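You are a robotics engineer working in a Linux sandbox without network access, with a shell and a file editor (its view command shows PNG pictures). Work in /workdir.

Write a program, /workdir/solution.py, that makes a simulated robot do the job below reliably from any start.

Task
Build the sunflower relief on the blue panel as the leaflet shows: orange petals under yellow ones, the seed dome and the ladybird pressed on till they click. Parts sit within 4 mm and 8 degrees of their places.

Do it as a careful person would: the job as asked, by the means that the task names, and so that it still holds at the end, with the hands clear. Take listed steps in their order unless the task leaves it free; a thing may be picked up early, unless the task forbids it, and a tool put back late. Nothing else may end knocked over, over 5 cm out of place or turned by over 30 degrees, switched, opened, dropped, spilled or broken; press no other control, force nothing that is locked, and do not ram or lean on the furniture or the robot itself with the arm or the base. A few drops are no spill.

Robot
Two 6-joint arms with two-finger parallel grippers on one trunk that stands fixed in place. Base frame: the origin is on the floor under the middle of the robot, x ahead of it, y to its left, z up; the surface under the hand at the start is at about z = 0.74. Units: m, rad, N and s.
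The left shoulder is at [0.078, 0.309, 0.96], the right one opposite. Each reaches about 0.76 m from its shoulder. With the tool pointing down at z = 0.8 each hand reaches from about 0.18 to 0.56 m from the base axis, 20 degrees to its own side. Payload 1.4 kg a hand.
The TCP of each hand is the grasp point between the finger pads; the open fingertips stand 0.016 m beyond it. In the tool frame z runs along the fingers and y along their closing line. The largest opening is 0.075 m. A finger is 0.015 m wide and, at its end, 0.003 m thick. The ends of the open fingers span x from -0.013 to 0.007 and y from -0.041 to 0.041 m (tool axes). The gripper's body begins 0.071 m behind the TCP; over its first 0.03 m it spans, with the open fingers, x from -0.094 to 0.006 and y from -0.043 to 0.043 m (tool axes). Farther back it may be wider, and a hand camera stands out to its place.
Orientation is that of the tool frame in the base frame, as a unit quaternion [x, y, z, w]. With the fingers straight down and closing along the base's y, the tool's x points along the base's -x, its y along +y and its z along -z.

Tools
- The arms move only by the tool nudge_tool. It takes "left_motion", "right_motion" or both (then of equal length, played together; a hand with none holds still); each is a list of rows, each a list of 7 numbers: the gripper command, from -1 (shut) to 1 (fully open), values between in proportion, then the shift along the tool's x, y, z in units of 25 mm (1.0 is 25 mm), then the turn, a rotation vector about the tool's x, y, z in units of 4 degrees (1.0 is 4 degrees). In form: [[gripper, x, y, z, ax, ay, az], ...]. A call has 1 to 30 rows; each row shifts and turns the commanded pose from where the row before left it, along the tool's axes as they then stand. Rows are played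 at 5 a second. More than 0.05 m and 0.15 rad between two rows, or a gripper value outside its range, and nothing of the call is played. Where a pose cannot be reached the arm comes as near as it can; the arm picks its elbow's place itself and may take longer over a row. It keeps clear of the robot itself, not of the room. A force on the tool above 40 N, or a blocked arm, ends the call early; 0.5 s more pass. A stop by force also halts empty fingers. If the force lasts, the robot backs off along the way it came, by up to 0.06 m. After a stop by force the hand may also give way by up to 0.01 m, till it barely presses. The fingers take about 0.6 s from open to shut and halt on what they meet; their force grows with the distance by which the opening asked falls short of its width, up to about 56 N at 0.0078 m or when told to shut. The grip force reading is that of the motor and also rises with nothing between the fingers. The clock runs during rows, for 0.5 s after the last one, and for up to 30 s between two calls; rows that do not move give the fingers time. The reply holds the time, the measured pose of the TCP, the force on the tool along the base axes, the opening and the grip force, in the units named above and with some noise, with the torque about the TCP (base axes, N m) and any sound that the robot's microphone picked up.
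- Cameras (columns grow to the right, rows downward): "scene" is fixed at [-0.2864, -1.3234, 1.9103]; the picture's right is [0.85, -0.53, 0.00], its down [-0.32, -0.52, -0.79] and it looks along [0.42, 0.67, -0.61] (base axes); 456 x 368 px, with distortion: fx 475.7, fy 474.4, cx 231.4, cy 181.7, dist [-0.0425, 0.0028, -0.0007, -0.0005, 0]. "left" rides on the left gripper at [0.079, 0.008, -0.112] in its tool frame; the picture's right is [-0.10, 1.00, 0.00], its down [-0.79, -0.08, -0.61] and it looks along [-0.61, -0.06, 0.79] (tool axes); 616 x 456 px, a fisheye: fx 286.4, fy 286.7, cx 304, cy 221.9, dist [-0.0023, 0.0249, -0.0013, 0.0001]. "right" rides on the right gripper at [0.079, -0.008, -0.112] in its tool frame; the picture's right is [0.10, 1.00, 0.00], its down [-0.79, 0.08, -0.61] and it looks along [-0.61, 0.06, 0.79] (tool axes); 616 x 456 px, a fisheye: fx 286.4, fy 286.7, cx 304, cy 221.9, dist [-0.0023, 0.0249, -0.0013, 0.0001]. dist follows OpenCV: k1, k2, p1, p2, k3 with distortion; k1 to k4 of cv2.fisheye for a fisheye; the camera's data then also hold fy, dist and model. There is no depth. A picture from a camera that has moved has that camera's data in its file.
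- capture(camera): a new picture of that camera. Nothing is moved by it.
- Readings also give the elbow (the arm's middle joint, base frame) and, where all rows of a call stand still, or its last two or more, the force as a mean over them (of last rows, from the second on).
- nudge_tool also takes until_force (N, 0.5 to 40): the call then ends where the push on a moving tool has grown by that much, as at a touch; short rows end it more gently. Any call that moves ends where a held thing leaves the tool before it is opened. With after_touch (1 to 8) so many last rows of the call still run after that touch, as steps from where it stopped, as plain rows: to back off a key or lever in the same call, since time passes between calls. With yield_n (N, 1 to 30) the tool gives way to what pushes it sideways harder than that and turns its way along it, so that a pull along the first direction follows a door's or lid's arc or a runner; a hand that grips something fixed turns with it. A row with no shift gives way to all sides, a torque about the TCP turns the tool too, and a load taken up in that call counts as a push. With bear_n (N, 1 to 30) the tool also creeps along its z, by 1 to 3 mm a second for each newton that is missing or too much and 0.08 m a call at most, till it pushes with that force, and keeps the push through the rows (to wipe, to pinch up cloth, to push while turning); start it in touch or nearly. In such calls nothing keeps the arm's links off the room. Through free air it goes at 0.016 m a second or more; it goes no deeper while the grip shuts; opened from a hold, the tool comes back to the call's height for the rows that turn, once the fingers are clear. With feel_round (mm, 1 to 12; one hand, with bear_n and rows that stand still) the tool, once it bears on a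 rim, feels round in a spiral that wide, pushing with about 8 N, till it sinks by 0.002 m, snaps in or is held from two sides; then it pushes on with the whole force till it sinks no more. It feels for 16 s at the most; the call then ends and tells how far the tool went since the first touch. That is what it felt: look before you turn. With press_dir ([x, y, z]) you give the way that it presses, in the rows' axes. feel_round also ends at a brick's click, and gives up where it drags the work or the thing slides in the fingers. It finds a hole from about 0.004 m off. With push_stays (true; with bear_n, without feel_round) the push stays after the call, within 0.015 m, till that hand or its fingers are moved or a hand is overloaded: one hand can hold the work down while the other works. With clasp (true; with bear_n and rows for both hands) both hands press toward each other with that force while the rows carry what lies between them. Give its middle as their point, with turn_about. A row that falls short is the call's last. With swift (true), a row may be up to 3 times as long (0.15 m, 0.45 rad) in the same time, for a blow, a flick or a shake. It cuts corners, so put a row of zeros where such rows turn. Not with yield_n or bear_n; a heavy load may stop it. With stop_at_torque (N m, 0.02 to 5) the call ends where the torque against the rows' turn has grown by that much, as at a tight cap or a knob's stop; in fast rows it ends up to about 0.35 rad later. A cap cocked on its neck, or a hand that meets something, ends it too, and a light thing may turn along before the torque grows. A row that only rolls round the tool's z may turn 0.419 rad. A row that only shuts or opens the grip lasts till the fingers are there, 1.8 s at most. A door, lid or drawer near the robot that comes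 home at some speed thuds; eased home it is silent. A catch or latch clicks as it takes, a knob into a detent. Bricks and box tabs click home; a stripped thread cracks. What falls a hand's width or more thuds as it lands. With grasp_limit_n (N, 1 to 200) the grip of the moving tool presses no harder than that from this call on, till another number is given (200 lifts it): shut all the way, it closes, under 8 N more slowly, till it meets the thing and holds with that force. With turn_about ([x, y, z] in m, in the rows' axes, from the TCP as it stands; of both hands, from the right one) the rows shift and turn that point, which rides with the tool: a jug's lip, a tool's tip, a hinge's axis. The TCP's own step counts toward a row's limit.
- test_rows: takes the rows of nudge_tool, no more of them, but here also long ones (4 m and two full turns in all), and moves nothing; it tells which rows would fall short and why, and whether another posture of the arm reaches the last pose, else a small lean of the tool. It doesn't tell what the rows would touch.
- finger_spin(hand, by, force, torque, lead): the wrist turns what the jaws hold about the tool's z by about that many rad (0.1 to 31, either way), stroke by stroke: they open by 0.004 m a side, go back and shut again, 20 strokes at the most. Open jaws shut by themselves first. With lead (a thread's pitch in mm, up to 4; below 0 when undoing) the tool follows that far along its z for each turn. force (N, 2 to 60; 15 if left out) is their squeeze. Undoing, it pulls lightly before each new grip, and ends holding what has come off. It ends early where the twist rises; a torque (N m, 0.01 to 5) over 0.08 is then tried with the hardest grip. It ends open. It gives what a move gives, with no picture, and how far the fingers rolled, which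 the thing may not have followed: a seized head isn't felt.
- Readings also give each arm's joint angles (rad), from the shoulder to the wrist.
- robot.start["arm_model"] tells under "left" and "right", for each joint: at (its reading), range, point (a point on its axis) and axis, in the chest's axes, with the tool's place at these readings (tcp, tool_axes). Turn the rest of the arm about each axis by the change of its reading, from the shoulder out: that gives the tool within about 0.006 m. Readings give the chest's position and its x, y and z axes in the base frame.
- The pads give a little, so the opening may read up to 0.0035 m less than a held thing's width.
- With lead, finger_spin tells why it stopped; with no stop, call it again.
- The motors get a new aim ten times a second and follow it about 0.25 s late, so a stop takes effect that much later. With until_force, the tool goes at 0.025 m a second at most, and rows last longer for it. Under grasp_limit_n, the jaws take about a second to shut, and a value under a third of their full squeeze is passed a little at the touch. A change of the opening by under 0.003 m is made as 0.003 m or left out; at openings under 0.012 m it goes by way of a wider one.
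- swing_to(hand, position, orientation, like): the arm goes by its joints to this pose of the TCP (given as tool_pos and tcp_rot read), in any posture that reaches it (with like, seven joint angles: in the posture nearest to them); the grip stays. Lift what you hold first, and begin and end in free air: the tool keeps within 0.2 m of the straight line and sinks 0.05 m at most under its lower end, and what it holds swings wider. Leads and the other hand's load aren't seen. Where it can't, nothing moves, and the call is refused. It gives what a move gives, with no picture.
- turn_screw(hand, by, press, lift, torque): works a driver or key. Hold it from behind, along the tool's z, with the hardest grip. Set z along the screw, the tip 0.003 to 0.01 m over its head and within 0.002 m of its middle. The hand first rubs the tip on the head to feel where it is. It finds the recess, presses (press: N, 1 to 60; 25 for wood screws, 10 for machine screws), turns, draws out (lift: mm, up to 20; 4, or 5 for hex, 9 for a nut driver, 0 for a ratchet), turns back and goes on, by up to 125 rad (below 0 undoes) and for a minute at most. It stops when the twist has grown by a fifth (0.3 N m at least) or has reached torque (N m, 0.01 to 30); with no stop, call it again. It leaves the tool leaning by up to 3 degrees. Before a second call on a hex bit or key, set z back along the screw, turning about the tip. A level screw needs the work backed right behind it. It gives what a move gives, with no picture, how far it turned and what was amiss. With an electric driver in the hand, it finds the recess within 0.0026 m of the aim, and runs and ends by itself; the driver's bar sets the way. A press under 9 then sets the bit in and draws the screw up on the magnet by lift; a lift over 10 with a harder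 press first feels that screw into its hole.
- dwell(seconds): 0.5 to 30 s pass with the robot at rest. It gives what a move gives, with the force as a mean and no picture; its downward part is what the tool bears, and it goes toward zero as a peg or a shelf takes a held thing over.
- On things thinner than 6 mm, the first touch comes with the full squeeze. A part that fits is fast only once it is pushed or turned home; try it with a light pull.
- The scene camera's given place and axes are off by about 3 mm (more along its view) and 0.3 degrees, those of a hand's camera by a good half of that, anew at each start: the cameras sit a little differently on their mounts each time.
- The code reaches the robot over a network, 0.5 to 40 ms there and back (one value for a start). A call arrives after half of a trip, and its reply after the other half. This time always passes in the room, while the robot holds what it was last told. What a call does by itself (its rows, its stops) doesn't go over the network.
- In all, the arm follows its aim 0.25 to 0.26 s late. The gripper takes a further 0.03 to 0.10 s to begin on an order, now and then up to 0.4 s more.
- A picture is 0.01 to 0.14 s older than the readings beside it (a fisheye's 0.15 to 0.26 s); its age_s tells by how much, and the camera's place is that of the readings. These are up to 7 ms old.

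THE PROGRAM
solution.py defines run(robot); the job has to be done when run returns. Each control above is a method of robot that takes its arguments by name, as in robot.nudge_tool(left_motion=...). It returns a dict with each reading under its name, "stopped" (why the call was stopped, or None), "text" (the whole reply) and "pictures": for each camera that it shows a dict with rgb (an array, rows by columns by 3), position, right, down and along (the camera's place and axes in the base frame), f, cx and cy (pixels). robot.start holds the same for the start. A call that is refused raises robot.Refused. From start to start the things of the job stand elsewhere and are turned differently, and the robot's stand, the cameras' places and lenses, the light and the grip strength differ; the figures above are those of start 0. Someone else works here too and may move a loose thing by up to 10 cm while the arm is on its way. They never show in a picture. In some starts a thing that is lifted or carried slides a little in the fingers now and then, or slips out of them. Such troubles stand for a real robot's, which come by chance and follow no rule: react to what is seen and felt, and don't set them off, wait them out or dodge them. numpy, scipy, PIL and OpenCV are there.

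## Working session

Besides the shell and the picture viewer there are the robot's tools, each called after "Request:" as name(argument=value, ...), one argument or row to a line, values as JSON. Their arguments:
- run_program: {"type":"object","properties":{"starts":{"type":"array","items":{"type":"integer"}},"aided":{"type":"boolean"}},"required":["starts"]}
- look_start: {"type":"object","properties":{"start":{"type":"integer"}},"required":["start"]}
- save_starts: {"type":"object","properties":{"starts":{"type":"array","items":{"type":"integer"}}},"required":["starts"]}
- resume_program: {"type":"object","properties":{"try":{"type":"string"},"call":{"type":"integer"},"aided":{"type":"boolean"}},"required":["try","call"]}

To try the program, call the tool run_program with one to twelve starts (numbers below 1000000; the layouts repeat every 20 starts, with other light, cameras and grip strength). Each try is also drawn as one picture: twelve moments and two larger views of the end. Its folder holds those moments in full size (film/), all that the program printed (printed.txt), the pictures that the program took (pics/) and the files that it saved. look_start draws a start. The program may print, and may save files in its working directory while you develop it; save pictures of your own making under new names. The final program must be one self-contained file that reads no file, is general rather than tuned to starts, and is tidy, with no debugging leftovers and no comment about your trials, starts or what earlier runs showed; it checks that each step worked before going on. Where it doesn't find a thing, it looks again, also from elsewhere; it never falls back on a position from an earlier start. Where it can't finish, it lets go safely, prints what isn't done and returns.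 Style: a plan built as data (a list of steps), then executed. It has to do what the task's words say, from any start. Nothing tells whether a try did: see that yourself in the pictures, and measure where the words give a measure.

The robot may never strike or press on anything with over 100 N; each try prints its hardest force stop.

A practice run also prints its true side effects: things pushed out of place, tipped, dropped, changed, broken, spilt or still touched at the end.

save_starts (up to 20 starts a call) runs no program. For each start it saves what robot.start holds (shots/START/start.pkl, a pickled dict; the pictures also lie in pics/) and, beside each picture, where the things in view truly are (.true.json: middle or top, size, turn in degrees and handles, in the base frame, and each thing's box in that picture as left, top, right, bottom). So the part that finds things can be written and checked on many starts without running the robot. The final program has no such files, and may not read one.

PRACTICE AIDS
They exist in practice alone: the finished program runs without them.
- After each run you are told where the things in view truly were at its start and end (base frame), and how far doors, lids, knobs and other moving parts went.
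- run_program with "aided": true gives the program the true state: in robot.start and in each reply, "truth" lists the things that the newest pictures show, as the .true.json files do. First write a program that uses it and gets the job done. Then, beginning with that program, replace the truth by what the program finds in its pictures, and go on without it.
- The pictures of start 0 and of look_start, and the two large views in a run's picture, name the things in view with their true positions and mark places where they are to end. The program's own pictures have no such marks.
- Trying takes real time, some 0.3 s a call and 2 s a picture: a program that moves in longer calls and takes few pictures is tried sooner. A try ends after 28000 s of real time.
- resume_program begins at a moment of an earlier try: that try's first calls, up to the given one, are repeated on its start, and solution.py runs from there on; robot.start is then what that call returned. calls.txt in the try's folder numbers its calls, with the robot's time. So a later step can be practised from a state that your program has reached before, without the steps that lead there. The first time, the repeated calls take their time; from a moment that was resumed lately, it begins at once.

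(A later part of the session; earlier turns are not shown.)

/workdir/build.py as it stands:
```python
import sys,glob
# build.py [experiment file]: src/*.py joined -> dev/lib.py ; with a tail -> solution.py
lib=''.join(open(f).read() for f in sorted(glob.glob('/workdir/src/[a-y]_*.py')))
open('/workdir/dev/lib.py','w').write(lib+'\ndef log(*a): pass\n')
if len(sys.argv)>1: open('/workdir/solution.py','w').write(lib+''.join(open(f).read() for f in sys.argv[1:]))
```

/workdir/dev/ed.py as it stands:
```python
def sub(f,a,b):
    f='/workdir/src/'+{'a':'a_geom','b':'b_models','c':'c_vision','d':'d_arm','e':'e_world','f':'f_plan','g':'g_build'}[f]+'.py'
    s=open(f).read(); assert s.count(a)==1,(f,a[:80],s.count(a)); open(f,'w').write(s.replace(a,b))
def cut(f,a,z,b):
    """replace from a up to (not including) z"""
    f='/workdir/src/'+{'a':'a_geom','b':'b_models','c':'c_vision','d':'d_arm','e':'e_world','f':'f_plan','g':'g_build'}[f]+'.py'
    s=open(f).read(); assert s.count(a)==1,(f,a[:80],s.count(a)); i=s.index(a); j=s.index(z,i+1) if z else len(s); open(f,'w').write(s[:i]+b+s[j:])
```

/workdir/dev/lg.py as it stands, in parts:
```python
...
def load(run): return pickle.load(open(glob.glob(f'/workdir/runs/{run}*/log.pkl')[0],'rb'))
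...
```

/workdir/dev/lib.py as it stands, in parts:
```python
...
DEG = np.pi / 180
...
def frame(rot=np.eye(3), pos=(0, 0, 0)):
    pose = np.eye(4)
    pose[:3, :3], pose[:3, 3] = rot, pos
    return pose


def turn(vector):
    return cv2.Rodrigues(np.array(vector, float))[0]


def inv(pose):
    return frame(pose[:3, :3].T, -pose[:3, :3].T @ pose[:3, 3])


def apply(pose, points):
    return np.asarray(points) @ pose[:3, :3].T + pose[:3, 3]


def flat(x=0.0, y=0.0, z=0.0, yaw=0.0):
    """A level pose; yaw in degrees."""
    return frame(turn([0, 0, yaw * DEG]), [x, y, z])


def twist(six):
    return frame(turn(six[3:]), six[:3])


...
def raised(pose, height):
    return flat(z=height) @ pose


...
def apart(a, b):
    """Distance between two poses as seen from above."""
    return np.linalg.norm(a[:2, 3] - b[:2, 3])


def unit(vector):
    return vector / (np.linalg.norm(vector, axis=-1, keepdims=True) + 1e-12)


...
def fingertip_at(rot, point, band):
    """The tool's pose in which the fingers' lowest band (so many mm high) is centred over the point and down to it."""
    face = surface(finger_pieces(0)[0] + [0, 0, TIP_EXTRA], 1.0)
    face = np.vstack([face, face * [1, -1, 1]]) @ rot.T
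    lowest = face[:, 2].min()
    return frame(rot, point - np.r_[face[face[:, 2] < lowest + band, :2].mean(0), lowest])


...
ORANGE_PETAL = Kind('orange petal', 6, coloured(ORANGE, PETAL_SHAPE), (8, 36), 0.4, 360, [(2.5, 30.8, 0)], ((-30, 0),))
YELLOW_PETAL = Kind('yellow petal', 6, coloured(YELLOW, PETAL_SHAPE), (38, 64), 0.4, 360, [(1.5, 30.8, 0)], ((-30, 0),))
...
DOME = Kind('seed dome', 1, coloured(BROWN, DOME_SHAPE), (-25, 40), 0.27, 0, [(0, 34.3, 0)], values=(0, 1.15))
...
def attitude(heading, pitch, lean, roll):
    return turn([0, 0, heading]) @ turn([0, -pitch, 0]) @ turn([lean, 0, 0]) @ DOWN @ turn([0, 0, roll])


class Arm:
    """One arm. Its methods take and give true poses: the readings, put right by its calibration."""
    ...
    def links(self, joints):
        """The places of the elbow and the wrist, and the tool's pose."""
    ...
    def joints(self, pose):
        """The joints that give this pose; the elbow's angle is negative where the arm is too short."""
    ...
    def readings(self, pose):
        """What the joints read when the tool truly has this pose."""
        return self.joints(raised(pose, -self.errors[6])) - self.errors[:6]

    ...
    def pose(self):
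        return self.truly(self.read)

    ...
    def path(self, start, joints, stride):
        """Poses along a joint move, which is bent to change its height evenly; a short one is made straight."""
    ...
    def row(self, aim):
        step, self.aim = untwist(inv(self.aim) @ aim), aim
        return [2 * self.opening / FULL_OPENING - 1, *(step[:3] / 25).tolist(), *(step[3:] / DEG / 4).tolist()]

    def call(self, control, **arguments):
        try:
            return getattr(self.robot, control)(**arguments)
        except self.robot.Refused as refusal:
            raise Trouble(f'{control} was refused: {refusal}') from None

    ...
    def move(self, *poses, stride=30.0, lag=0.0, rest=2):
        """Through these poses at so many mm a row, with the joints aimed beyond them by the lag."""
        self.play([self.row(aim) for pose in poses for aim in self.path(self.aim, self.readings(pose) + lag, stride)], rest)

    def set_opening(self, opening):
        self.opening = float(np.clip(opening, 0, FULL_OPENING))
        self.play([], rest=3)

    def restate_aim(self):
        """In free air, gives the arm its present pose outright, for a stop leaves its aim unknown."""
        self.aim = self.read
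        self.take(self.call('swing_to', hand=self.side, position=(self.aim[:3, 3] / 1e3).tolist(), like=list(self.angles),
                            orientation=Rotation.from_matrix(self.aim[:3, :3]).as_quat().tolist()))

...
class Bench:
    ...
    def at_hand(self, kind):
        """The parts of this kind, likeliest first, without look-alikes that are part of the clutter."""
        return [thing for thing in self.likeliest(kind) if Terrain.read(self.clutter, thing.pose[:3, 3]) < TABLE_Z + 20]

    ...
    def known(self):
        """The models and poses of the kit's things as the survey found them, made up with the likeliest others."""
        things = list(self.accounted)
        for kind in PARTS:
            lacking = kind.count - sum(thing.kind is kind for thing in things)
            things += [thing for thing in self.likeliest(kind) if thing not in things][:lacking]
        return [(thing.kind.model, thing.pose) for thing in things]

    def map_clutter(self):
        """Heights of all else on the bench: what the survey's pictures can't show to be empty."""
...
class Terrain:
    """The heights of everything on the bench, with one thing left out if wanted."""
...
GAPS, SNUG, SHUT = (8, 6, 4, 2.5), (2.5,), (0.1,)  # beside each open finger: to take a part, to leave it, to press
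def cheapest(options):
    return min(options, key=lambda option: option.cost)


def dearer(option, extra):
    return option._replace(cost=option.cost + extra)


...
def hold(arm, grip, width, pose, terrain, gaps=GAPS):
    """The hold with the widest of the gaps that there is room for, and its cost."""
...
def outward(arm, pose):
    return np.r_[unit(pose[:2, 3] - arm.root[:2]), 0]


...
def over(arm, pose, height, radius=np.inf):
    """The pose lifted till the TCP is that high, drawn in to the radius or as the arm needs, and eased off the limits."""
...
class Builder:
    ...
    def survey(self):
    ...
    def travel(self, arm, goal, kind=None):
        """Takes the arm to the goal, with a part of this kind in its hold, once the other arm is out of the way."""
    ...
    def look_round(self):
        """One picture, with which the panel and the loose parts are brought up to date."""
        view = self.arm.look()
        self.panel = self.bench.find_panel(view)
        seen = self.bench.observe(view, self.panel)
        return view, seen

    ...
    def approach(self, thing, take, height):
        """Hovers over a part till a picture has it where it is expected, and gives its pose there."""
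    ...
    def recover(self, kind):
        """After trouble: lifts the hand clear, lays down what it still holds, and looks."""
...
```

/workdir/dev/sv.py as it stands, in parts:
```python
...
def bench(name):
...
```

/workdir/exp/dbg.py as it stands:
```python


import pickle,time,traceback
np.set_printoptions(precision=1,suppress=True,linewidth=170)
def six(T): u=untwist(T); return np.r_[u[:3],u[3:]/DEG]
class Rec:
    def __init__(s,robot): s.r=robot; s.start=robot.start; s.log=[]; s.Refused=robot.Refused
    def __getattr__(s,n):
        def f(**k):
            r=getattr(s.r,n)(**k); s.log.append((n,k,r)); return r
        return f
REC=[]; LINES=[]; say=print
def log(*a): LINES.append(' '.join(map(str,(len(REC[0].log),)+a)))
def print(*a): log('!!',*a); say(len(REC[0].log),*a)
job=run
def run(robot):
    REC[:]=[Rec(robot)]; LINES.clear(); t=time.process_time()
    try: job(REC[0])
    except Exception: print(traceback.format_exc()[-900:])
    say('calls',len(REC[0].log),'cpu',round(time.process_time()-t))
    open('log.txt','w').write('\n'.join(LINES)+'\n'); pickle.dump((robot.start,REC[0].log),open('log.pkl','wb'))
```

```bash
cd /workdir/dev && python - <<'E'
from ed import *
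sub('d','''    def set_opening(self, opening):''','''    def bear(self, force, *poses, stride=6.0, lag=0.0, **options):
        """Presses straight down with this force, on the spot or while going through the poses."""
        down = self.aim[:3, :3].T @ [0, 0, -1]
        rows = [self.row(aim) for pose in poses for aim in self.path(self.aim, self.readings(pose) + lag, stride)]
        rows += [self.row(self.aim)] * 3
        reply = self.call('nudge_tool', **{f'{self.side}_motion': rows}, bear_n=force, press_dir=down.tolist(), **options)
        log('bear', reply['stopped'], np.array(reply[f'{self.side}_ft_force']), reply.get(f'{self.side}_mean force'), [l for l in reply['text'].split('\\n') if not l.startswith(('left', 'right', 'chest', 'time'))])
        self.take(reply)
        self.restate_aim()

    def set_opening(self, opening):''')
sub('d','''"""In free air, gives the arm its present pose outright, for a stop leaves its aim unknown."""''','''"""Gives the arm its present pose outright, for a stop or a press leaves its aim unknown."""''')
E
cat > /workdir/exp/e7.py <<'E'

def job(robot):
    b=Builder(robot); b.survey(); bench=b.bench; bench.map_clutter()
    def truth(near):
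        for n,k,r in robot.log[::-1]:
            ts=[np.r_[np.array(t['centre'][:2])*1e3,t['yaw']] for t in r.get('truth') or [] if 'petal' in t['name']]
            ts=[t for t in ts if np.linalg.norm(t[:2]-near[:2])<38]
            if ts: return min(ts,key=lambda t:np.linalg.norm(t[:2]-near[:2]))
    rad=lambda th:min(np.linalg.norm(th.pose[:2,3]-a.root[:2]) for a in b.arms)
    petals=bench.at_hand(ORANGE_PETAL)[:6]+bench.at_hand(YELLOW_PETAL)[:6]
    def trial(th,style,pitch,lean,roll,force,length,side=0):
        kind=th.kind; arm=min(b.arms,key=lambda a:np.linalg.norm(th.pose[:2,3]-a.root[:2])); T=Terrain(bench,but=th); opts=[]
        for along in np.linspace(-.7,.7,7)*kind.radius:
          for sg in (1,-1):
            out=outward(arm,th.pose); heading=np.arctan2(out[1],out[0]); point=apply(th.pose,[along,0,0])
            body=(apply(th.pose,kind.points)-point)@turn([0,0,heading])
            tip=point+out*(body[abs(body[:,1])<6,0].max(initial=0)+8)+[0,0,2] if style=='rake' else point+[0,0,kind.height]
            tool=fingertip_at(attitude(heading,pitch*DEG,lean*DEG,sg*roll*DEG),tip,1)
            opts.append(dearer(hold(arm,inv(th.pose)@tool,0,th.pose,T,SHUT),abs(along)/20))
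        take=cheapest(opts); name=(style,pitch,lean,roll,force,length,side)
        if take.cost>12: log('SKIP',name,take.cost); return th
        try:
            arm.opening=50; tool=b.approach(th,take,65)@take.grip; t0=truth(th.pose[:2,3])
            way=turn([0,0,side*DEG])@out*-length; end=frame(pos=way)@tool
            arm.opening=0; arm.move(over(arm,tool,tool[2,3]+30),raised(tool,12),stride=8,rest=3); lag=.7*arm.lag
            arm.move(raised(tool,-1),stride=5,lag=lag,rest=2); p0=arm.pose[:3,3]-tool[:3,3]
            arm.bear(force,*[raised(tool,-1)]*6,raised(end,-1),lag=lag); p1=arm.pose[:3,3]-end[:3,3]
            here=arm.pose; arm.move(raised(here,25),over(arm,here,here[2,3]+65),stride=15,rest=0); arm.set_opening(50)
            bench.loose.remove(th); b.look_round(); t1=truth(t0[:2]+way[:2]/2)
            log('TRIAL',name,'r',round(rad(th)),'cost',round(take.cost,1),'elbow',arm.readings(tool)[2].round(2),'touch',p0,'end',p1,'moved',None if t1 is None else ((t1-t0)[:2]@unit(way)[:2]).round(1),None if t1 is None else (t1-t0))
            return min((t for t in bench.loose if t.kind is kind),key=lambda t:apart(t.pose,frame(pos=way/2)@th.pose))
        except Trouble as e:
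            log('TROUBLE',name,e); b.recover(kind); return min((t for t in bench.loose if t.kind is kind),key=lambda t:apart(t.pose,th.pose))
    th=max(petals,key=rad)
    for v in [('top',55,0,90,4,15),('top',55,0,90,8,15),('rake',55,0,90,2,25),('top',50,0,0,4,15),('top',50,0,60,4,20),('rake',50,0,70,2,25),('top',45,0,0,4,20),('rake',45,0,0,2,30),('top',45,0,0,7,20)]: th=trial(th,*v)
    for i,(p,l,r) in enumerate([(35,0,0),(45,0,45),(20,0,0),(20,0,90),(20,25,0),(45,0,90)]):
        for f,side in ((3,0),(6,180),(4,90),(4,-90)): th=trial(th,'top',p,l,r,f,30+(15 if side==0 and i<3 else 0),side)
E
cd /workdir && python build.py exp/dbg.py exp/e7.py && python -c "import solution"
```

```text
(no output)
```

Request:
run_program(
  starts=[0,2,4],
  aided=true,
)

```text
start 0: the program ran to its end; ended at 195 s after 105 calls; force stops 1, the hardest at 40 N; side effects: none; picture: runs/017_start0/film.png
truly, at the start (base frame, m): blue relief panel middle [0.495, -0.189, 0.763], turned -93.0 degrees; orange petal middle [0.571, -0.015, 0.744], turned -85.0 degrees; orange petal middle [0.681, 0.234, 0.744], turned -175.0 degrees; orange petal middle [0.562, 0.208, 0.744], turned -59.0 degrees; orange petal middle [0.371, 0.104, 0.745], turned 8.0 degrees; orange petal middle [0.67, 0.022, 0.744], turned 17.0 degrees; orange petal middle [0.758, 0.113, 0.744], turned -81.0 degrees; yellow petal middle [0.37, 0.037, 0.745], turned 159.0 degrees; yellow petal middle [0.379, 0.194, 0.744], turned 105.0 degrees; yellow petal middle [0.467, 0.017, 0.744], turned -119.0 degrees; yellow petal middle [0.498, 0.102, 0.745], turned 17.0 degrees; yellow petal middle [0.467, 0.22, 0.744], turned -159.0 degrees; green leaf middle [0.364, -0.4, 0.744],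 turned -18.0 degrees; green leaf middle [0.419, -0.52, 0.744], turned 102.0 degrees; flower stem middle [0.54, -0.346, 0.744], turned -86.0 degrees; seed ring middle [0.659, -0.501, 0.744], turned 119.0 degrees
truly, at the end (base frame, m): blue relief panel middle [0.495, -0.189, 0.763], turned -93.0 degrees; orange petal middle [0.571, -0.015, 0.744], turned -85.0 degrees; orange petal middle [0.681, 0.234, 0.744], turned -175.0 degrees; orange petal middle [0.562, 0.208, 0.744], turned -59.0 degrees; orange petal middle [0.371, 0.104, 0.745], turned 8.0 degrees; orange petal middle [0.67, 0.022, 0.744], turned 17.0 degrees; orange petal middle [0.763, 0.114, 0.745], turned -85.0 degrees; yellow petal middle [0.37, 0.037, 0.745], turned 159.0 degrees; yellow petal middle [0.379, 0.194, 0.744], turned 105.0 degrees; yellow petal middle [0.467, 0.017, 0.744], turned -119.0 degrees; yellow petal middle [0.498, 0.102, 0.745], turned 17.0 degrees; yellow petal middle [0.651, 0.127, 0.744], turned -71.0 degrees; yellow petal middle [0.467, 0.22, 0.744], turned -159.0 degrees; green leaf middle [0.364, -0.4, 0.744], turned -18.0 degrees; green leaf middle [0.419, -0.52, 0.744], turned 102.0 degrees; flower stem middle [0.54, -0.346, 0.744], turned -86.0 degrees
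calls 105 cpu 22

start 2: the program ran to its end; ended at 321 s after 181 calls; force stops 0; side effects: none; picture: runs/017_start2/film.png
truly, at the start (base frame, m): blue relief panel middle [0.466, -0.124, 0.763], turned -91.0 degrees; orange petal middle [0.326, 0.024, 0.745], turned 6.0 degrees; orange petal middle [0.478, 0.165, 0.744], turned -88.0 degrees; orange petal middle [0.539, 0.171, 0.744], turned 92.0 degrees; orange petal middle [0.718, 0.151, 0.744], turned 135.0 degrees; orange petal middle [0.596, 0.09, 0.745], turned -169.0 degrees; orange petal middle [0.345, 0.297, 0.744], turned -20.0 degrees; yellow petal middle [0.32, 0.083, 0.744], turned 177.0 degrees; yellow petal middle [0.321, 0.212, 0.745], turned -166.0 degrees; yellow petal middle [0.426, 0.064, 0.745], turned -10.0 degrees; yellow petal middle [0.369, 0.147, 0.744], turned 4.0 degrees; yellow petal middle [0.528, 0.034, 0.745], turned 0.0 degrees; yellow petal middle [0.535, 0.277, 0.744], turned 24.0 degrees; green leaf middle [0.368, -0.32, 0.744], turned -14.0 degrees; green leaf middle [0.311, -0.406, 0.744], turned 178.0 degrees; flower stem middle [0.583, -0.418, 0.744], turned 93.0 degrees
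truly, at the end (base frame, m): blue relief panel middle [0.466, -0.124, 0.763], turned -91.0 degrees; orange petal middle [0.478, 0.165, 0.744], turned -88.0 degrees; orange petal middle [0.539, 0.171, 0.744], turned 92.0 degrees; orange petal middle [0.733, 0.14, 0.745], turned 135.0 degrees; orange petal middle [0.596, 0.09, 0.745], turned -169.0 degrees; orange petal middle [0.345, 0.297, 0.744], turned -20.0 degrees; yellow petal middle [0.321, 0.212, 0.745], turned -166.0 degrees; yellow petal middle [0.426, 0.064, 0.745], turned -10.0 degrees; yellow petal middle [0.369, 0.147, 0.744], turned 4.0 degrees; yellow petal middle [0.528, 0.034, 0.745], turned 0.0 degrees; yellow petal middle [0.535, 0.277, 0.744], turned 24.0 degrees; green leaf middle [0.368, -0.32, 0.744], turned -14.0 degrees; green leaf middle [0.311, -0.406, 0.744], turned 178.0 degrees; flower stem middle [0.583, -0.418, 0.744], turned 93.0 degrees; seed ring middle [0.484, -0.31, 0.744], turned -125.0 degrees; seed dome middle [0.475, -0.397, 0.748], turned 34.0 degrees
calls 181 cpu 23

start 4: the program ran to its end; ended at 81 s after 47 calls; force stops 0; side effects: none; picture: runs/017_start4/film.png
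truly, at the start (base frame, m): blue relief panel middle [0.505, -0.275, 0.763], turned -90.0 degrees; orange petal middle [0.735, -0.05, 0.744], turned -121.0 degrees; orange petal middle [0.477, 0.107, 0.744], turned -101.0 degrees; orange petal middle [0.371, 0.021, 0.744], turned -98.0 degrees; orange petal middle [0.356, -0.122, 0.744], turned -172.0 degrees; orange petal middle [0.611, -0.06, 0.745], turned -180.0 degrees; orange petal middle [0.586, 0.114, 0.744], turned 57.0 degrees; yellow petal middle [0.475, -0.073, 0.745], turned -178.0 degrees; yellow petal middle [0.364, 0.133, 0.744], turned -2.0 degrees; yellow petal middle [0.471, -0.125, 0.745], turned -5.0 degrees; yellow petal middle [0.619, 0.021, 0.744], turned 177.0 degrees; yellow petal middle [0.57, -0.127, 0.745], turned 6.0 degrees; yellow petal middle [0.744, 0.132, 0.744], turned 125.0 degrees; green leaf middle [0.381, -0.509, 0.744], turned 27.0 degrees; green leaf middle [0.429, -0.591, 0.744], turned 163.0 degrees; flower stem middle [0.478, -0.425, 0.744], turned -85.0 degrees
truly, at the end (base frame, m): blue relief panel middle [0.505, -0.275, 0.763], turned -90.0 degrees; orange petal middle [0.735, -0.05, 0.744], turned -121.0 degrees; orange petal middle [0.477, 0.107, 0.744], turned -101.0 degrees; orange petal middle [0.371, 0.021, 0.744], turned -98.0 degrees; orange petal middle [0.356, -0.122, 0.744], turned -172.0 degrees; orange petal middle [0.611, -0.06, 0.745], turned -180.0 degrees; orange petal middle [0.586, 0.114, 0.744], turned 57.0 degrees; yellow petal middle [0.475, -0.073, 0.745], turned -178.0 degrees; yellow petal middle [0.364, 0.133, 0.744], turned -2.0 degrees; yellow petal middle [0.471, -0.125, 0.745], turned -5.0 degrees; yellow petal middle [0.619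, 0.021, 0.744], turned 177.0 degrees; yellow petal middle [0.57, -0.127, 0.745], turned 6.0 degrees; yellow petal middle [0.744, 0.132, 0.744], turned 125.0 degrees; green leaf middle [0.381, -0.509, 0.744], turned 27.0 degrees; green leaf middle [0.429, -0.591, 0.744], turned 163.0 degrees; flower stem middle [0.478, -0.425, 0.744], turned -85.0 degrees
calls 47 cpu 20
```

```bash
cd /workdir && for s in 0 2 4; do echo == $s; grep -v '^[0-9]* panel' runs/017_start$s/log.txt | cut -c1-260; done
```

```text
== 0
40 bear None [-6.3  1.8  4.1] [-5.08, 0.79, 4.73] []
44 TRIAL ('top', 55, 0, 90, 4, 15, 0) r 712 cost 0.5 elbow 0.65 touch [ 0.8 -0.   1. ] end [16.9 -5.  -1.4] moved -1.0 [1. 0. 0.]
49 bear None [-1.9  0.7  2.8] [-3.86, 0.52, 4.75] []
53 TRIAL ('top', 55, 0, 90, 8, 15, 0) r 718 cost 0.6 elbow 0.64 touch [-0.8  0.1 -1.3] end [18.9 -4.3 -1.3] moved -1.9 [2. 0. 0.]
60 bear None [-0.8  1.1  3.5] [-1.56, 0.64, 4.28] []
64 TRIAL ('rake', 55, 0, 90, 2, 25, 0) r 719 cost 2.3 elbow 0.44 touch [ 2.3 -0.   2.5] end [19.4 -4.2  2.6] moved 6.3 [-6.  2. -1.]
64 SKIP ('top', 50, 0, 0, 4, 15, 0) inf
69 bear None [ 6.2 -1.9  2.9] [3.33, -0.94, 2.85] []
73 TRIAL ('top', 50, 0, 60, 4, 20, 0) r 712 cost 1.6 elbow 0.33 touch [1.3 0.3 0.7] end [22.  -6.  -0.8] moved -1.0 [1. 0. 0.]
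73 SKIP ('rake', 50, 0, 70, 2, 25, 0) inf
73 SKIP ('top', 45, 0, 0, 4, 20, 0) inf
73 SKIP ('rake', 45, 0, 0, 2, 30, 0) inf
73 SKIP ('top', 45, 0, 0, 7, 20, 0) inf
73 SKIP ('top', 35, 0, 0, 3, 45, 0) inf
73 SKIP ('top', 35, 0, 0, 6, 30, 180) inf
73 SKIP ('top', 35, 0, 0, 4, 30, 90) inf
73 SKIP ('top', 35, 0, 0, 4, 30, -90) inf
73 SKIP ('top', 45, 0, 45, 3, 45, 0) inf
73 SKIP ('top', 45, 0, 45, 6, 30, 180) inf
73 SKIP ('top', 45, 0, 45, 4, 30, 90) inf
73 SKIP ('top', 45, 0, 45, 4, 30, -90) inf
73 SKIP ('top', 20, 0, 0, 3, 45, 0) inf
73 SKIP ('top', 20, 0, 0, 6, 30, 180) inf
73 SKIP ('top', 20, 0, 0, 4, 30, 90) inf
73 SKIP ('top', 20, 0, 0, 4, 30, -90) inf
73 SKIP ('top', 20, 0, 90, 3, 30, 0) inf
73 SKIP ('top', 20, 0, 90, 6, 30, 180) inf
73 SKIP ('top', 20, 0, 90, 4, 30, 90) inf
73 SKIP ('top', 20, 0, 90, 4, 30, -90) inf
73 SKIP ('top', 20, 25, 0, 3, 30, 0) inf
73 SKIP ('top', 20, 25, 0, 6, 30, 180) inf
73 SKIP ('top', 20, 25, 0, 4, 30, 90) inf
73 SKIP ('top', 20, 25, 0, 4, 30, -90) inf
78 bear None [ 7.5 -2.9  2.3] [3.95, -1.27, 1.93] []
82 TRIAL ('top', 45, 0, 90, 3, 30, 0) r 714 cost 1.7 elbow 0.3 touch [ 3.1 -1.6  0.9] end [ 30.7 -10.2  -1. ] moved -1.0 [1. 0. 0.]
87 TROUBLE ('top', 45, 0, 90, 6, 30, 180) the left arm stopped: stopped in row 2 (left hand): the force on the tool passed its limit at 40 N (the readings are from after the stop); the commanded pose is now the measured one
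93 TROUBLE ('top', 45, 0, 90, 4, 30, 90) the orange petal is hard to get at
100 TROUBLE ('top', 45, 0, 90, 4, 30, -90) the orange petal is hard to get at
== 2
42 bear None [-2.6  0.6  3.4] [-2.62, 0.5, 4.65] []
46 TRIAL ('top', 55, 0, 90, 4, 15, 0) r 668 cost 0.4 elbow 1.07 touch [ 0.8  0.2 -0.1] end [17.6 -3.9 -0.9] moved -1.0 [1. 0. 0.]
51 bear None [-4.5  0.7  5.2] [-2.59, 0.4, 5.4] []
55 TRIAL ('top', 55, 0, 90, 8, 15, 0) r 676 cost 0.4 elbow 1.05 touch [ 0.7 -0.5  1.5] end [21.1 -4.6 -0.6] moved -2.0 [2. 0. 0.]
60 bear None [-2.4  0.2  3.7] [-2.52, 0.57, 4.5] []
64 TRIAL ('rake', 55, 0, 90, 2, 25, 0) r 678 cost 0.5 elbow 0.77 touch [ 2.1 -0.1  4.6] end [18.9 -1.5  3.1] moved 9.8 [-10.   0.   0.]
69 bear None [-1.   0.5  3.5] [-1.04, 0.56, 4.39] []
73 TRIAL ('top', 50, 0, 0, 4, 15, 0) r 668 cost 0.4 elbow 0.77 touch [-0.2 -0.3  0.8] end [20.7 -5.5  0.5] moved 0.0 [0. 0. 0.]
78 bear None [-1.   0.5  4.4] [-2.42, 0.67, 4.89] []
82 TRIAL ('top', 50, 0, 60, 4, 20, 0) r 669 cost 0.4 elbow 0.91 touch [-0.5  0.2 -0.1] end [23.  -4.9 -1.3] moved -1.0 [1. 0. 0.]
87 bear None [-2.7  0.2  4.8] [-2.34, 0.24, 4.77] []
91 TRIAL ('rake', 50, 0, 70, 2, 25, 0) r 669 cost 0.6 elbow 0.63 touch [ 1.5 -0.4  2.2] end [18.8 -4.9 -0.1] moved 10.7 [-11.   0.   2.]
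96 bear None [ 0.5 -0.9  3.2] [0.98, -0.08, 4.15] []
100 TRIAL ('top', 45, 0, 0, 4, 20, 0) r 657 cost 0.5 elbow 0.68 touch [ 0.2 -0.   0.9] end [24.3 -6.   0.2] moved -1.2 [ 1. -1.  0.]
100 SKIP ('rake', 45, 0, 0, 2, 30, 0) inf
105 bear None [ 0.4 -0.7  5.2] [-0.44, -0.24, 5.32] []
109 TRIAL ('top', 45, 0, 0, 7, 20, 0) r 658 cost 0.5 elbow 0.66 touch [ 2.9 -1.   2.6] end [29.3 -9.3  0.4] moved -2.0 [2. 0. 0.]
109 SKIP ('top', 35, 0, 0, 3, 45, 0) inf
109 SKIP ('top', 35, 0, 0, 6, 30, 180) inf
109 SKIP ('top', 35, 0, 0, 4, 30, 90) inf
109 SKIP ('top', 35, 0, 0, 4, 30, -90) inf
114 bear None [-0.1 -0.3  4.9] [0.72, -0.68, 5.91] []
118 TRIAL ('top', 45, 0, 45, 3, 45, 0) r 661 cost 0.4 elbow 0.75 touch [-0.7 -0.5  0.3] end [32.3 -9.5 -2.2] moved -1.9 [2. 0. 0.]
123 bear None [-2.4  1.2  5.6] [-4.26, 1.17, 7.15] []
127 TRIAL ('top', 45, 0, 45, 6, 30, 180) r 664 cost 0.5 elbow 0.73 touch [0.2 0.4 0.2] end [16.8  0.9 -6.7] moved 7.3 [ 7. -2. -2.]
132 bear None [-3.9  0.9  4.5] [-5.03, 1.81, 5.4] []
136 TRIAL ('top', 45, 0, 45, 4, 30, 90) r 670 cost 0.5 elbow 0.63 touch [ 0.9 -0.3  1. ] end [13.  -2.5 -8. ] moved -0.4 [2. 0. 4.]
141 bear None [-4.7 -0.3  5.2] [-8.97, 0.26, 5.0] []
145 TRIAL ('top', 45, 0, 45, 4, 30, -90) r 671 cost 0.6 elbow 0.62 touch [-0.2  0.   0.6] end [  9.4 -11.3  -8.6] moved -0.5 [ 2. -1.  0.]
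145 SKIP ('top', 20, 0, 0, 3, 45, 0) inf
145 SKIP ('top', 20, 0, 0, 6, 30, 180) inf
145 SKIP ('top', 20, 0, 0, 4, 30, 90) inf
145 SKIP ('top', 20, 0, 0, 4, 30, -90) inf
145 SKIP ('top', 20, 0, 90, 3, 30, 0) inf
145 SKIP ('top', 20, 0, 90, 6, 30, 180) inf
145 SKIP ('top', 20, 0, 90, 4, 30, 90) inf
145 SKIP ('top', 20, 0, 90, 4, 30, -90) inf
145 SKIP ('top', 20, 25, 0, 3, 30, 0) inf
145 SKIP ('top', 20, 25, 0, 6, 30, 180) inf
145 SKIP ('top', 20, 25, 0, 4, 30, 90) inf
145 SKIP ('top', 20, 25, 0, 4, 30, -90) inf
150 bear None [-5.   0.7  6.7] [-0.36, 0.52, 4.18] []
154 TRIAL ('top', 45, 0, 90, 3, 30, 0) r 672 cost 0.4 elbow 0.85 touch [ 1.7 -0.1  4. ] end [22.6 -2.7 -2.8] moved 0.0 [0. 0. 0.]
159 bear None [-1.2  0.3  2.7] [-4.56, 1.3, 4.06] []
163 TRIAL ('top', 45, 0, 90, 6, 30, 180) r 675 cost 0.4 elbow 0.84 touch [ 0.1 -0.  -0.3] end [16.1 -2.4 -5.2] moved 10.6 [10. -4. -5.]
168 bear None [-1.8  0.5  4.1] [-5.53, 1.43, 4.5] []
172 TRIAL ('top', 45, 0, 90, 4, 30, 90) r 683 cost 0.4 elbow 0.74 touch [ 0.1 -0.3  1.4] end [14.1 -3.2 -3.9] moved 2.0 [ 4. -3.  1.]
177 bear None [-2.4 -0.2  2.1] [-7.37, 0.64, 4.09] []
181 TRIAL ('top', 45, 0, 90, 4, 30, -90) r 689 cost 0.5 elbow 0.69 touch [ 0.3 -0.7  1.7] end [10.5 -3.  -9.8] moved 0.5 [2. 0. 0.]
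== 4
37 TROUBLE ('top', 55, 0, 90, 4, 15, 0) the orange petal is hard to get at
43 TROUBLE ('top', 55, 0, 90, 8, 15, 0) the orange petal is not where it was seen
47 SKIP ('rake', 55, 0, 90, 2, 25, 0) inf
47 SKIP ('top', 50, 0, 0, 4, 15, 0) inf
47 SKIP ('top', 50, 0, 60, 4, 20, 0) inf
47 SKIP ('rake', 50, 0, 70, 2, 25, 0) inf
47 SKIP ('top', 45, 0, 0, 4, 20, 0) inf
47 SKIP ('rake', 45, 0, 0, 2, 30, 0) inf
47 SKIP ('top', 45, 0, 0, 7, 20, 0) inf
47 SKIP ('top', 35, 0, 0, 3, 45, 0) inf
47 SKIP ('top', 35, 0, 0, 6, 30, 180) inf
47 SKIP ('top', 35, 0, 0, 4, 30, 90) inf
47 SKIP ('top', 35, 0, 0, 4, 30, -90) inf
47 SKIP ('top', 45, 0, 45, 3, 45, 0) inf
47 SKIP ('top', 45, 0, 45, 6, 30, 180) inf
47 SKIP ('top', 45, 0, 45, 4, 30, 90) inf
47 SKIP ('top', 45, 0, 45, 4, 30, -90) inf
47 SKIP ('top', 20, 0, 0, 3, 45, 0) inf
47 SKIP ('top', 20, 0, 0, 6, 30, 180) inf
47 SKIP ('top', 20, 0, 0, 4, 30, 90) inf
47 SKIP ('top', 20, 0, 0, 4, 30, -90) inf
47 SKIP ('top', 20, 0, 90, 3, 30, 0) inf
47 SKIP ('top', 20, 0, 90, 6, 30, 180) inf
47 SKIP ('top', 20, 0, 90, 4, 30, 90) inf
47 SKIP ('top', 20, 0, 90, 4, 30, -90) inf
47 SKIP ('top', 20, 25, 0, 3, 30, 0) inf
47 SKIP ('top', 20, 25, 0, 6, 30, 180) inf
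47 SKIP ('top', 20, 25, 0, 4, 30, 90) inf
47 SKIP ('top', 20, 25, 0, 4, 30, -90) inf
47 SKIP ('top', 45, 0, 90, 3, 30, 0) inf
47 SKIP ('top', 45, 0, 90, 6, 30, 180) inf
47 SKIP ('top', 45, 0, 90, 4, 30, 90) inf
47 SKIP ('top', 45, 0, 90, 4, 30, -90) inf
```

```bash
cd /workdir/dev && python ../build.py && cat > k1.py <<'E'
from ds import *
import glob
class R: pass
def series(run):
    st,log=pickle.load(open(f'/workdir/runs/{run}/log.pkl','rb')); r0=R(); r0.start=st; arms={s:Arm(r0,s) for s in ('left','right')}; known={s:True for s in arms}
    for i,(n,k,r) in enumerate(log):
        if n=='capture': continue
        for s,a in arms.items():
            a.take(r)
            if n=='swing_to' and k['hand']==s: a.aim=frame(Rotation.from_quat(k['orientation']).as_matrix(),np.array(k['position'])*1e3); known[s]=True
            elif n=='nudge_tool' and s+'_motion' in k:
                for row in k[s+'_motion']: a.aim=a.aim@twist(np.r_[np.array(row[1:4])*25,np.array(row[4:])*4*DEG])
                if r['stopped'] or 'bear_n' in k or 'out of reach' in r['text']: known[s]=False
                if known[s] and not any(k[s+'_motion'][-1][1:]): yield i,a,r
def jac(a,q):
    T=a.links(q)[2]; J=np.zeros((6,6))
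    for j in range(6):
        U=a.links(q+np.eye(6)[j]*1e-5)[2]; J[:3,j]=(U[:3,3]-T[:3,3])/1e-5/1e3; J[3:,j]=Rotation.from_matrix(U[:3,:3]@T[:3,:3].T).as_rotvec()/1e-5
    return J
if __name__=='__main__':
  for run in sys.argv[1:]:
    D=[]
    for i,a,r in series(run):
        q=a.joints(a.read); w=np.r_[r[a.side+'_ft_force'],r[a.side+'_torque']]
        if q[2]>0.5: D.append(np.r_[a.lag,jac(a,q).T@w,a.side=='left',a.force[2],i])
    D=np.array(D); print(run,len(D))
    for side in (0,1):
      d=D[D[:,12]==side]
      if len(d)<20: continue
      for j in range(6):
        A=np.c_[d[:,j],np.ones(len(d))]; c=np.linalg.lstsq(A,-d[:,6+j],rcond=None)[0]
        print('  ',side,j,'k',c.round(2),'res',(A@c+d[:,6+j]).std().round(3),'tau sd',d[:,6+j].std().round(3),'lag pct mrad',np.percentile(d[:,j]*1e3,[1,10,50,90,99]).round(1))
E
python k1.py 013_start1 014_start2 016_start14 014_start3
```

```text
013_start1 377
   0 0 k [14.16  0.02] res 0.259 tau sd 0.263 lag pct mrad [-7.9 -5.1 -0.6  3.2  5.8]
   0 1 k [26.3   0.08] res 0.456 tau sd 0.517 lag pct mrad [-18.3  -7.2   4.2  15.2  22.4]
   0 2 k [5.09 0.08] res 0.515 tau sd 0.519 lag pct mrad [-18.5  -9.    0.6  18.4  41. ]
   0 3 k [6.79 0.04] res 0.34 tau sd 0.347 lag pct mrad [-35.9 -22.8  -6.3   4.   10.5]
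   0 4 k [ 2.08 -0.  ] res 0.104 tau sd 0.105 lag pct mrad [-12.9  -7.2  -0.    6.2  11.5]
   0 5 k [ 0.73 -0.  ] res 0.053 tau sd 0.053 lag pct mrad [-11.4  -7.   -0.7   2.8   5.9]
   1 0 k [11.76 -0.03] res 0.191 tau sd 0.193 lag pct mrad [-3.6 -2.5 -0.1  2.9  7.9]
   1 1 k [37.88  0.12] res 0.368 tau sd 0.472 lag pct mrad [-11.9  -5.3   0.7  13.3  23.1]
   1 2 k [12.28  0.14] res 0.384 tau sd 0.394 lag pct mrad [-16.9 -10.2   0.2   8.   18.7]
   1 3 k [11.14  0.04] res 0.275 tau sd 0.294 lag pct mrad [-29.3 -11.5  -0.5   9.   15. ]
   1 4 k [ 1.57 -0.01] res 0.085 tau sd 0.086 lag pct mrad [-10.7  -6.6  -0.6   5.2  10. ]
   1 5 k [ 3.18 -0.  ] res 0.04 tau sd 0.042 lag pct mrad [-8.5 -5.4 -0.3  4.3  8.7]
014_start2 375
   0 0 k [3.2  0.01] res 0.23 tau sd 0.23 lag pct mrad [-8.1 -5.4 -1.8  2.   4.4]
   0 1 k [24.06  0.01] res 0.396 tau sd 0.445 lag pct mrad [-9.9 -4.6  7.4 18.2 24.7]
   0 2 k [7.77 0.12] res 0.407 tau sd 0.416 lag pct mrad [-38.6 -22.4  -7.1   1.8   9.1]
   0 3 k [ 8.73 -0.07] res 0.296 tau sd 0.306 lag pct mrad [-17.8  -9.1   2.9  13.   23.1]
   0 4 k [ 2.28 -0.  ] res 0.094 tau sd 0.094 lag pct mrad [-8.9 -4.   0.6  7.  10.3]
   0 5 k [1.96 0.  ] res 0.047 tau sd 0.048 lag pct mrad [-8.  -4.1  1.1  6.4 13.8]
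   1 0 k [1.91 0.04] res 0.274 tau sd 0.275 lag pct mrad [-6.4 -3.2  1.1  4.5  6.6]
   1 1 k [18.02  0.25] res 0.519 tau sd 0.546 lag pct mrad [-18.2 -13.2   0.8  11.7  21.2]
   1 2 k [29.94  0.1 ] res 0.47 tau sd 0.533 lag pct mrad [-16.6  -9.8   0.2  11.6  21.2]
   1 3 k [0.41 0.01] res 0.331 tau sd 0.331 lag pct mrad [-25.6 -13.1   3.1  19.2  26.6]
   1 4 k [2.44 0.02] res 0.095 tau sd 0.097 lag pct mrad [-17.5 -12.7  -2.2   4.3  10.1]
   1 5 k [4.13 0.01] res 0.034 tau sd 0.037 lag pct mrad [-9.9 -5.7 -1.   3.3  7.3]
016_start14 143
   0 0 k [18.49 -0.01] res 0.257 tau sd 0.262 lag pct mrad [-5.6 -2.4  0.8  4.5  8.6]
   0 1 k [41.24  0.01] res 0.395 tau sd 0.517 lag pct mrad [-13.   -8.2   6.   15.   21.2]
   0 2 k [23.76  0.03] res 0.456 tau sd 0.473 lag pct mrad [-12.   -6.5   0.2   7.7  12.9]
   0 3 k [-0.91 -0.05] res 0.254 tau sd 0.254 lag pct mrad [-25.8 -15.2  -4.8   4.5  15.9]
   0 4 k [2.21 0.01] res 0.109 tau sd 0.109 lag pct mrad [-11.8  -6.   -0.2   6.9  15.7]
   0 5 k [2.25 0.01] res 0.043 tau sd 0.044 lag pct mrad [-7.1 -3.9  0.4  5.   7.4]
014_start3 343
   0 0 k [14.83 -0.01] res 0.204 tau sd 0.21 lag pct mrad [-7.7 -5.3 -0.5  2.6  6. ]
   0 1 k [39.68  0.17] res 0.472 tau sd 0.583 lag pct mrad [-22.5  -8.5   2.   11.6  25.6]
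   0 2 k [12.52  0.04] res 0.494 tau sd 0.505 lag pct mrad [-10.9  -5.8   3.8  16.3  26.3]
   0 3 k [ 4.75 -0.01] res 0.328 tau sd 0.33 lag pct mrad [-28.2 -15.6  -3.8   4.4  11.3]
   0 4 k [ 1.51 -0.01] res 0.089 tau sd 0.089 lag pct mrad [-10.9  -4.8  -0.1   4.8  10.1]
   0 5 k [1.27 0.  ] res 0.045 tau sd 0.045 lag pct mrad [-12.2  -8.4  -2.6   1.9   5. ]
   1 0 k [ 3.91 -0.02] res 0.256 tau sd 0.256 lag pct mrad [-7.2 -4.2 -1.2  2.2  6.8]
   1 1 k [33.6   0.12] res 0.391 tau sd 0.498 lag pct mrad [-18.5  -9.4   2.2  15.4  24. ]
   1 2 k [10.14  0.08] res 0.399 tau sd 0.407 lag pct mrad [-12.4  -6.9   1.8  13.   25.3]
   1 3 k [9.29 0.03] res 0.293 tau sd 0.307 lag pct mrad [-29.3 -16.5  -3.3   7.7  15.3]
   1 4 k [ 2.75 -0.  ] res 0.094 tau sd 0.094 lag pct mrad [-6.5 -4.1  1.1  6.4 12.8]
   1 5 k [1.74 0.  ] res 0.037 tau sd 0.037 lag pct mrad [-10.   -5.8  -1.1   2.5   6.6]
```

```bash
cat > /workdir/exp/e8.py <<'E'

def job(robot):
    b=Builder(robot); b.survey(); bench=b.bench; bench.map_clutter(); T=Terrain(bench)
    for arm in b.arms:
      for pitch,roll,radius in ((0,0,330),(25,0,480),(45,0,600),(50,90,640),(20,60,450)):
        opts=[]
        for h in range(-70,71,3):
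          for dr in (0,-30,30):
            tip=np.r_[arm.root[:2]+(radius+dr)*np.array([np.cos(h*DEG),np.sin(h*DEG)]),740]
            if cv2.pointPolygonTest(cv2.convexHull(bench.kit_area[:,:2].astype(np.float32)),tip[:2].tolist(),True)<-20: continue
            tool=fingertip_at(attitude(h*DEG,pitch*DEG,0,roll*DEG),tip,1)
            opts.append((sum(hold(arm,np.eye(4),0,flat(x,y)@tool,T,SHUT).cost for x in (-25,0,25) for y in (-20,0,20)),h,tool))
        if not opts: continue
        c,h,tool=min(opts,key=lambda o:o[0]); log('at',arm.side,pitch,roll,radius,h,c)
        if c>15: continue
        try:
            arm.opening=0; b.travel(arm,raised(tool,25)); arm.move(raised(tool,0),stride=5,rest=3); out=outward(arm,tool); side=np.cross([0,0,1],out)
            d=min(1,.35+pitch/60)
            for r,s,z in ((0,0,-8),(-8,0,-16),(-16,0,-25),(-25,0,-32),(-35,0,-32),(-25,6,-32),(-25,-6,-32),(-15,0,-32),(-15,0,-20),(-8,0,-10),(0,0,0)):
                arm.move(frame(pos=d*(r*out*min(1,pitch/45)+s*side+[0,0,z]))@tool,stride=5,rest=5)
                log('P',(r,s,z),(arm.pose[:3,3]-tool[:3,3])@np.c_[out,side,[0,0,1]],arm.force@np.c_[out,side,[0,0,1]],arm.lag*1e3)
            arm.move(raised(tool,40),stride=10)
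        except Trouble as e: log('T',e); b.recover(DOME)
E
cd /workdir && python build.py exp/dbg.py exp/e8.py
```

```text
(no output)
```

Request:
run_program(
  starts=[2],
  aided=true,
)

```text
start 2: the program ran to its end; ended at 379 s after 177 calls; force stops 1, the hardest at 40 N; side effects: none; picture: runs/018_start2/film.png
truly, at the start (base frame, m): blue relief panel middle [0.466, -0.124, 0.763], turned -91.0 degrees; orange petal middle [0.326, 0.024, 0.745], turned 6.0 degrees; orange petal middle [0.478, 0.165, 0.744], turned -88.0 degrees; orange petal middle [0.539, 0.171, 0.744], turned 92.0 degrees; orange petal middle [0.718, 0.151, 0.744], turned 135.0 degrees; orange petal middle [0.596, 0.09, 0.745], turned -169.0 degrees; orange petal middle [0.345, 0.297, 0.744], turned -20.0 degrees; yellow petal middle [0.32, 0.083, 0.744], turned 177.0 degrees; yellow petal middle [0.321, 0.212, 0.745], turned -166.0 degrees; yellow petal middle [0.426, 0.064, 0.745], turned -10.0 degrees; yellow petal middle [0.369, 0.147, 0.744], turned 4.0 degrees; yellow petal middle [0.528, 0.034, 0.745], turned 0.0 degrees; yellow petal middle [0.535, 0.277, 0.744], turned 24.0 degrees; green leaf middle [0.368, -0.32, 0.744], turned -14.0 degrees; green leaf middle [0.311, -0.406, 0.744], turned 178.0 degrees; flower stem middle [0.583, -0.418, 0.744], turned 93.0 degrees
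truly, at the end (base frame, m): blue relief panel middle [0.466, -0.124, 0.763], turned -91.0 degrees; orange petal middle [0.326, 0.024, 0.745], turned 6.0 degrees; orange petal middle [0.478, 0.165, 0.744], turned -88.0 degrees; orange petal middle [0.539, 0.171, 0.744], turned 92.0 degrees; orange petal middle [0.718, 0.151, 0.744], turned 135.0 degrees; orange petal middle [0.596, 0.09, 0.745], turned -169.0 degrees; orange petal middle [0.345, 0.297, 0.744], turned -20.0 degrees; yellow petal middle [0.321, 0.212, 0.745], turned -166.0 degrees; yellow petal middle [0.426, 0.064, 0.745], turned -10.0 degrees; yellow petal middle [0.369, 0.147, 0.744], turned 4.0 degrees; yellow petal middle [0.457, 0.01, 0.745], turned -12.0 degrees; green leaf middle [0.368, -0.32, 0.744], turned -14.0 degrees; green leaf middle [0.311, -0.406, 0.744], turned 178.0 degrees; flower stem middle [0.583, -0.418, 0.744], turned 93.0 degrees; seed ring middle [0.484, -0.31, 0.744], turned -125.0 degrees; seed dome middle [0.475, -0.397, 0.748], turned 34.0 degrees
calls 177 cpu 23
```

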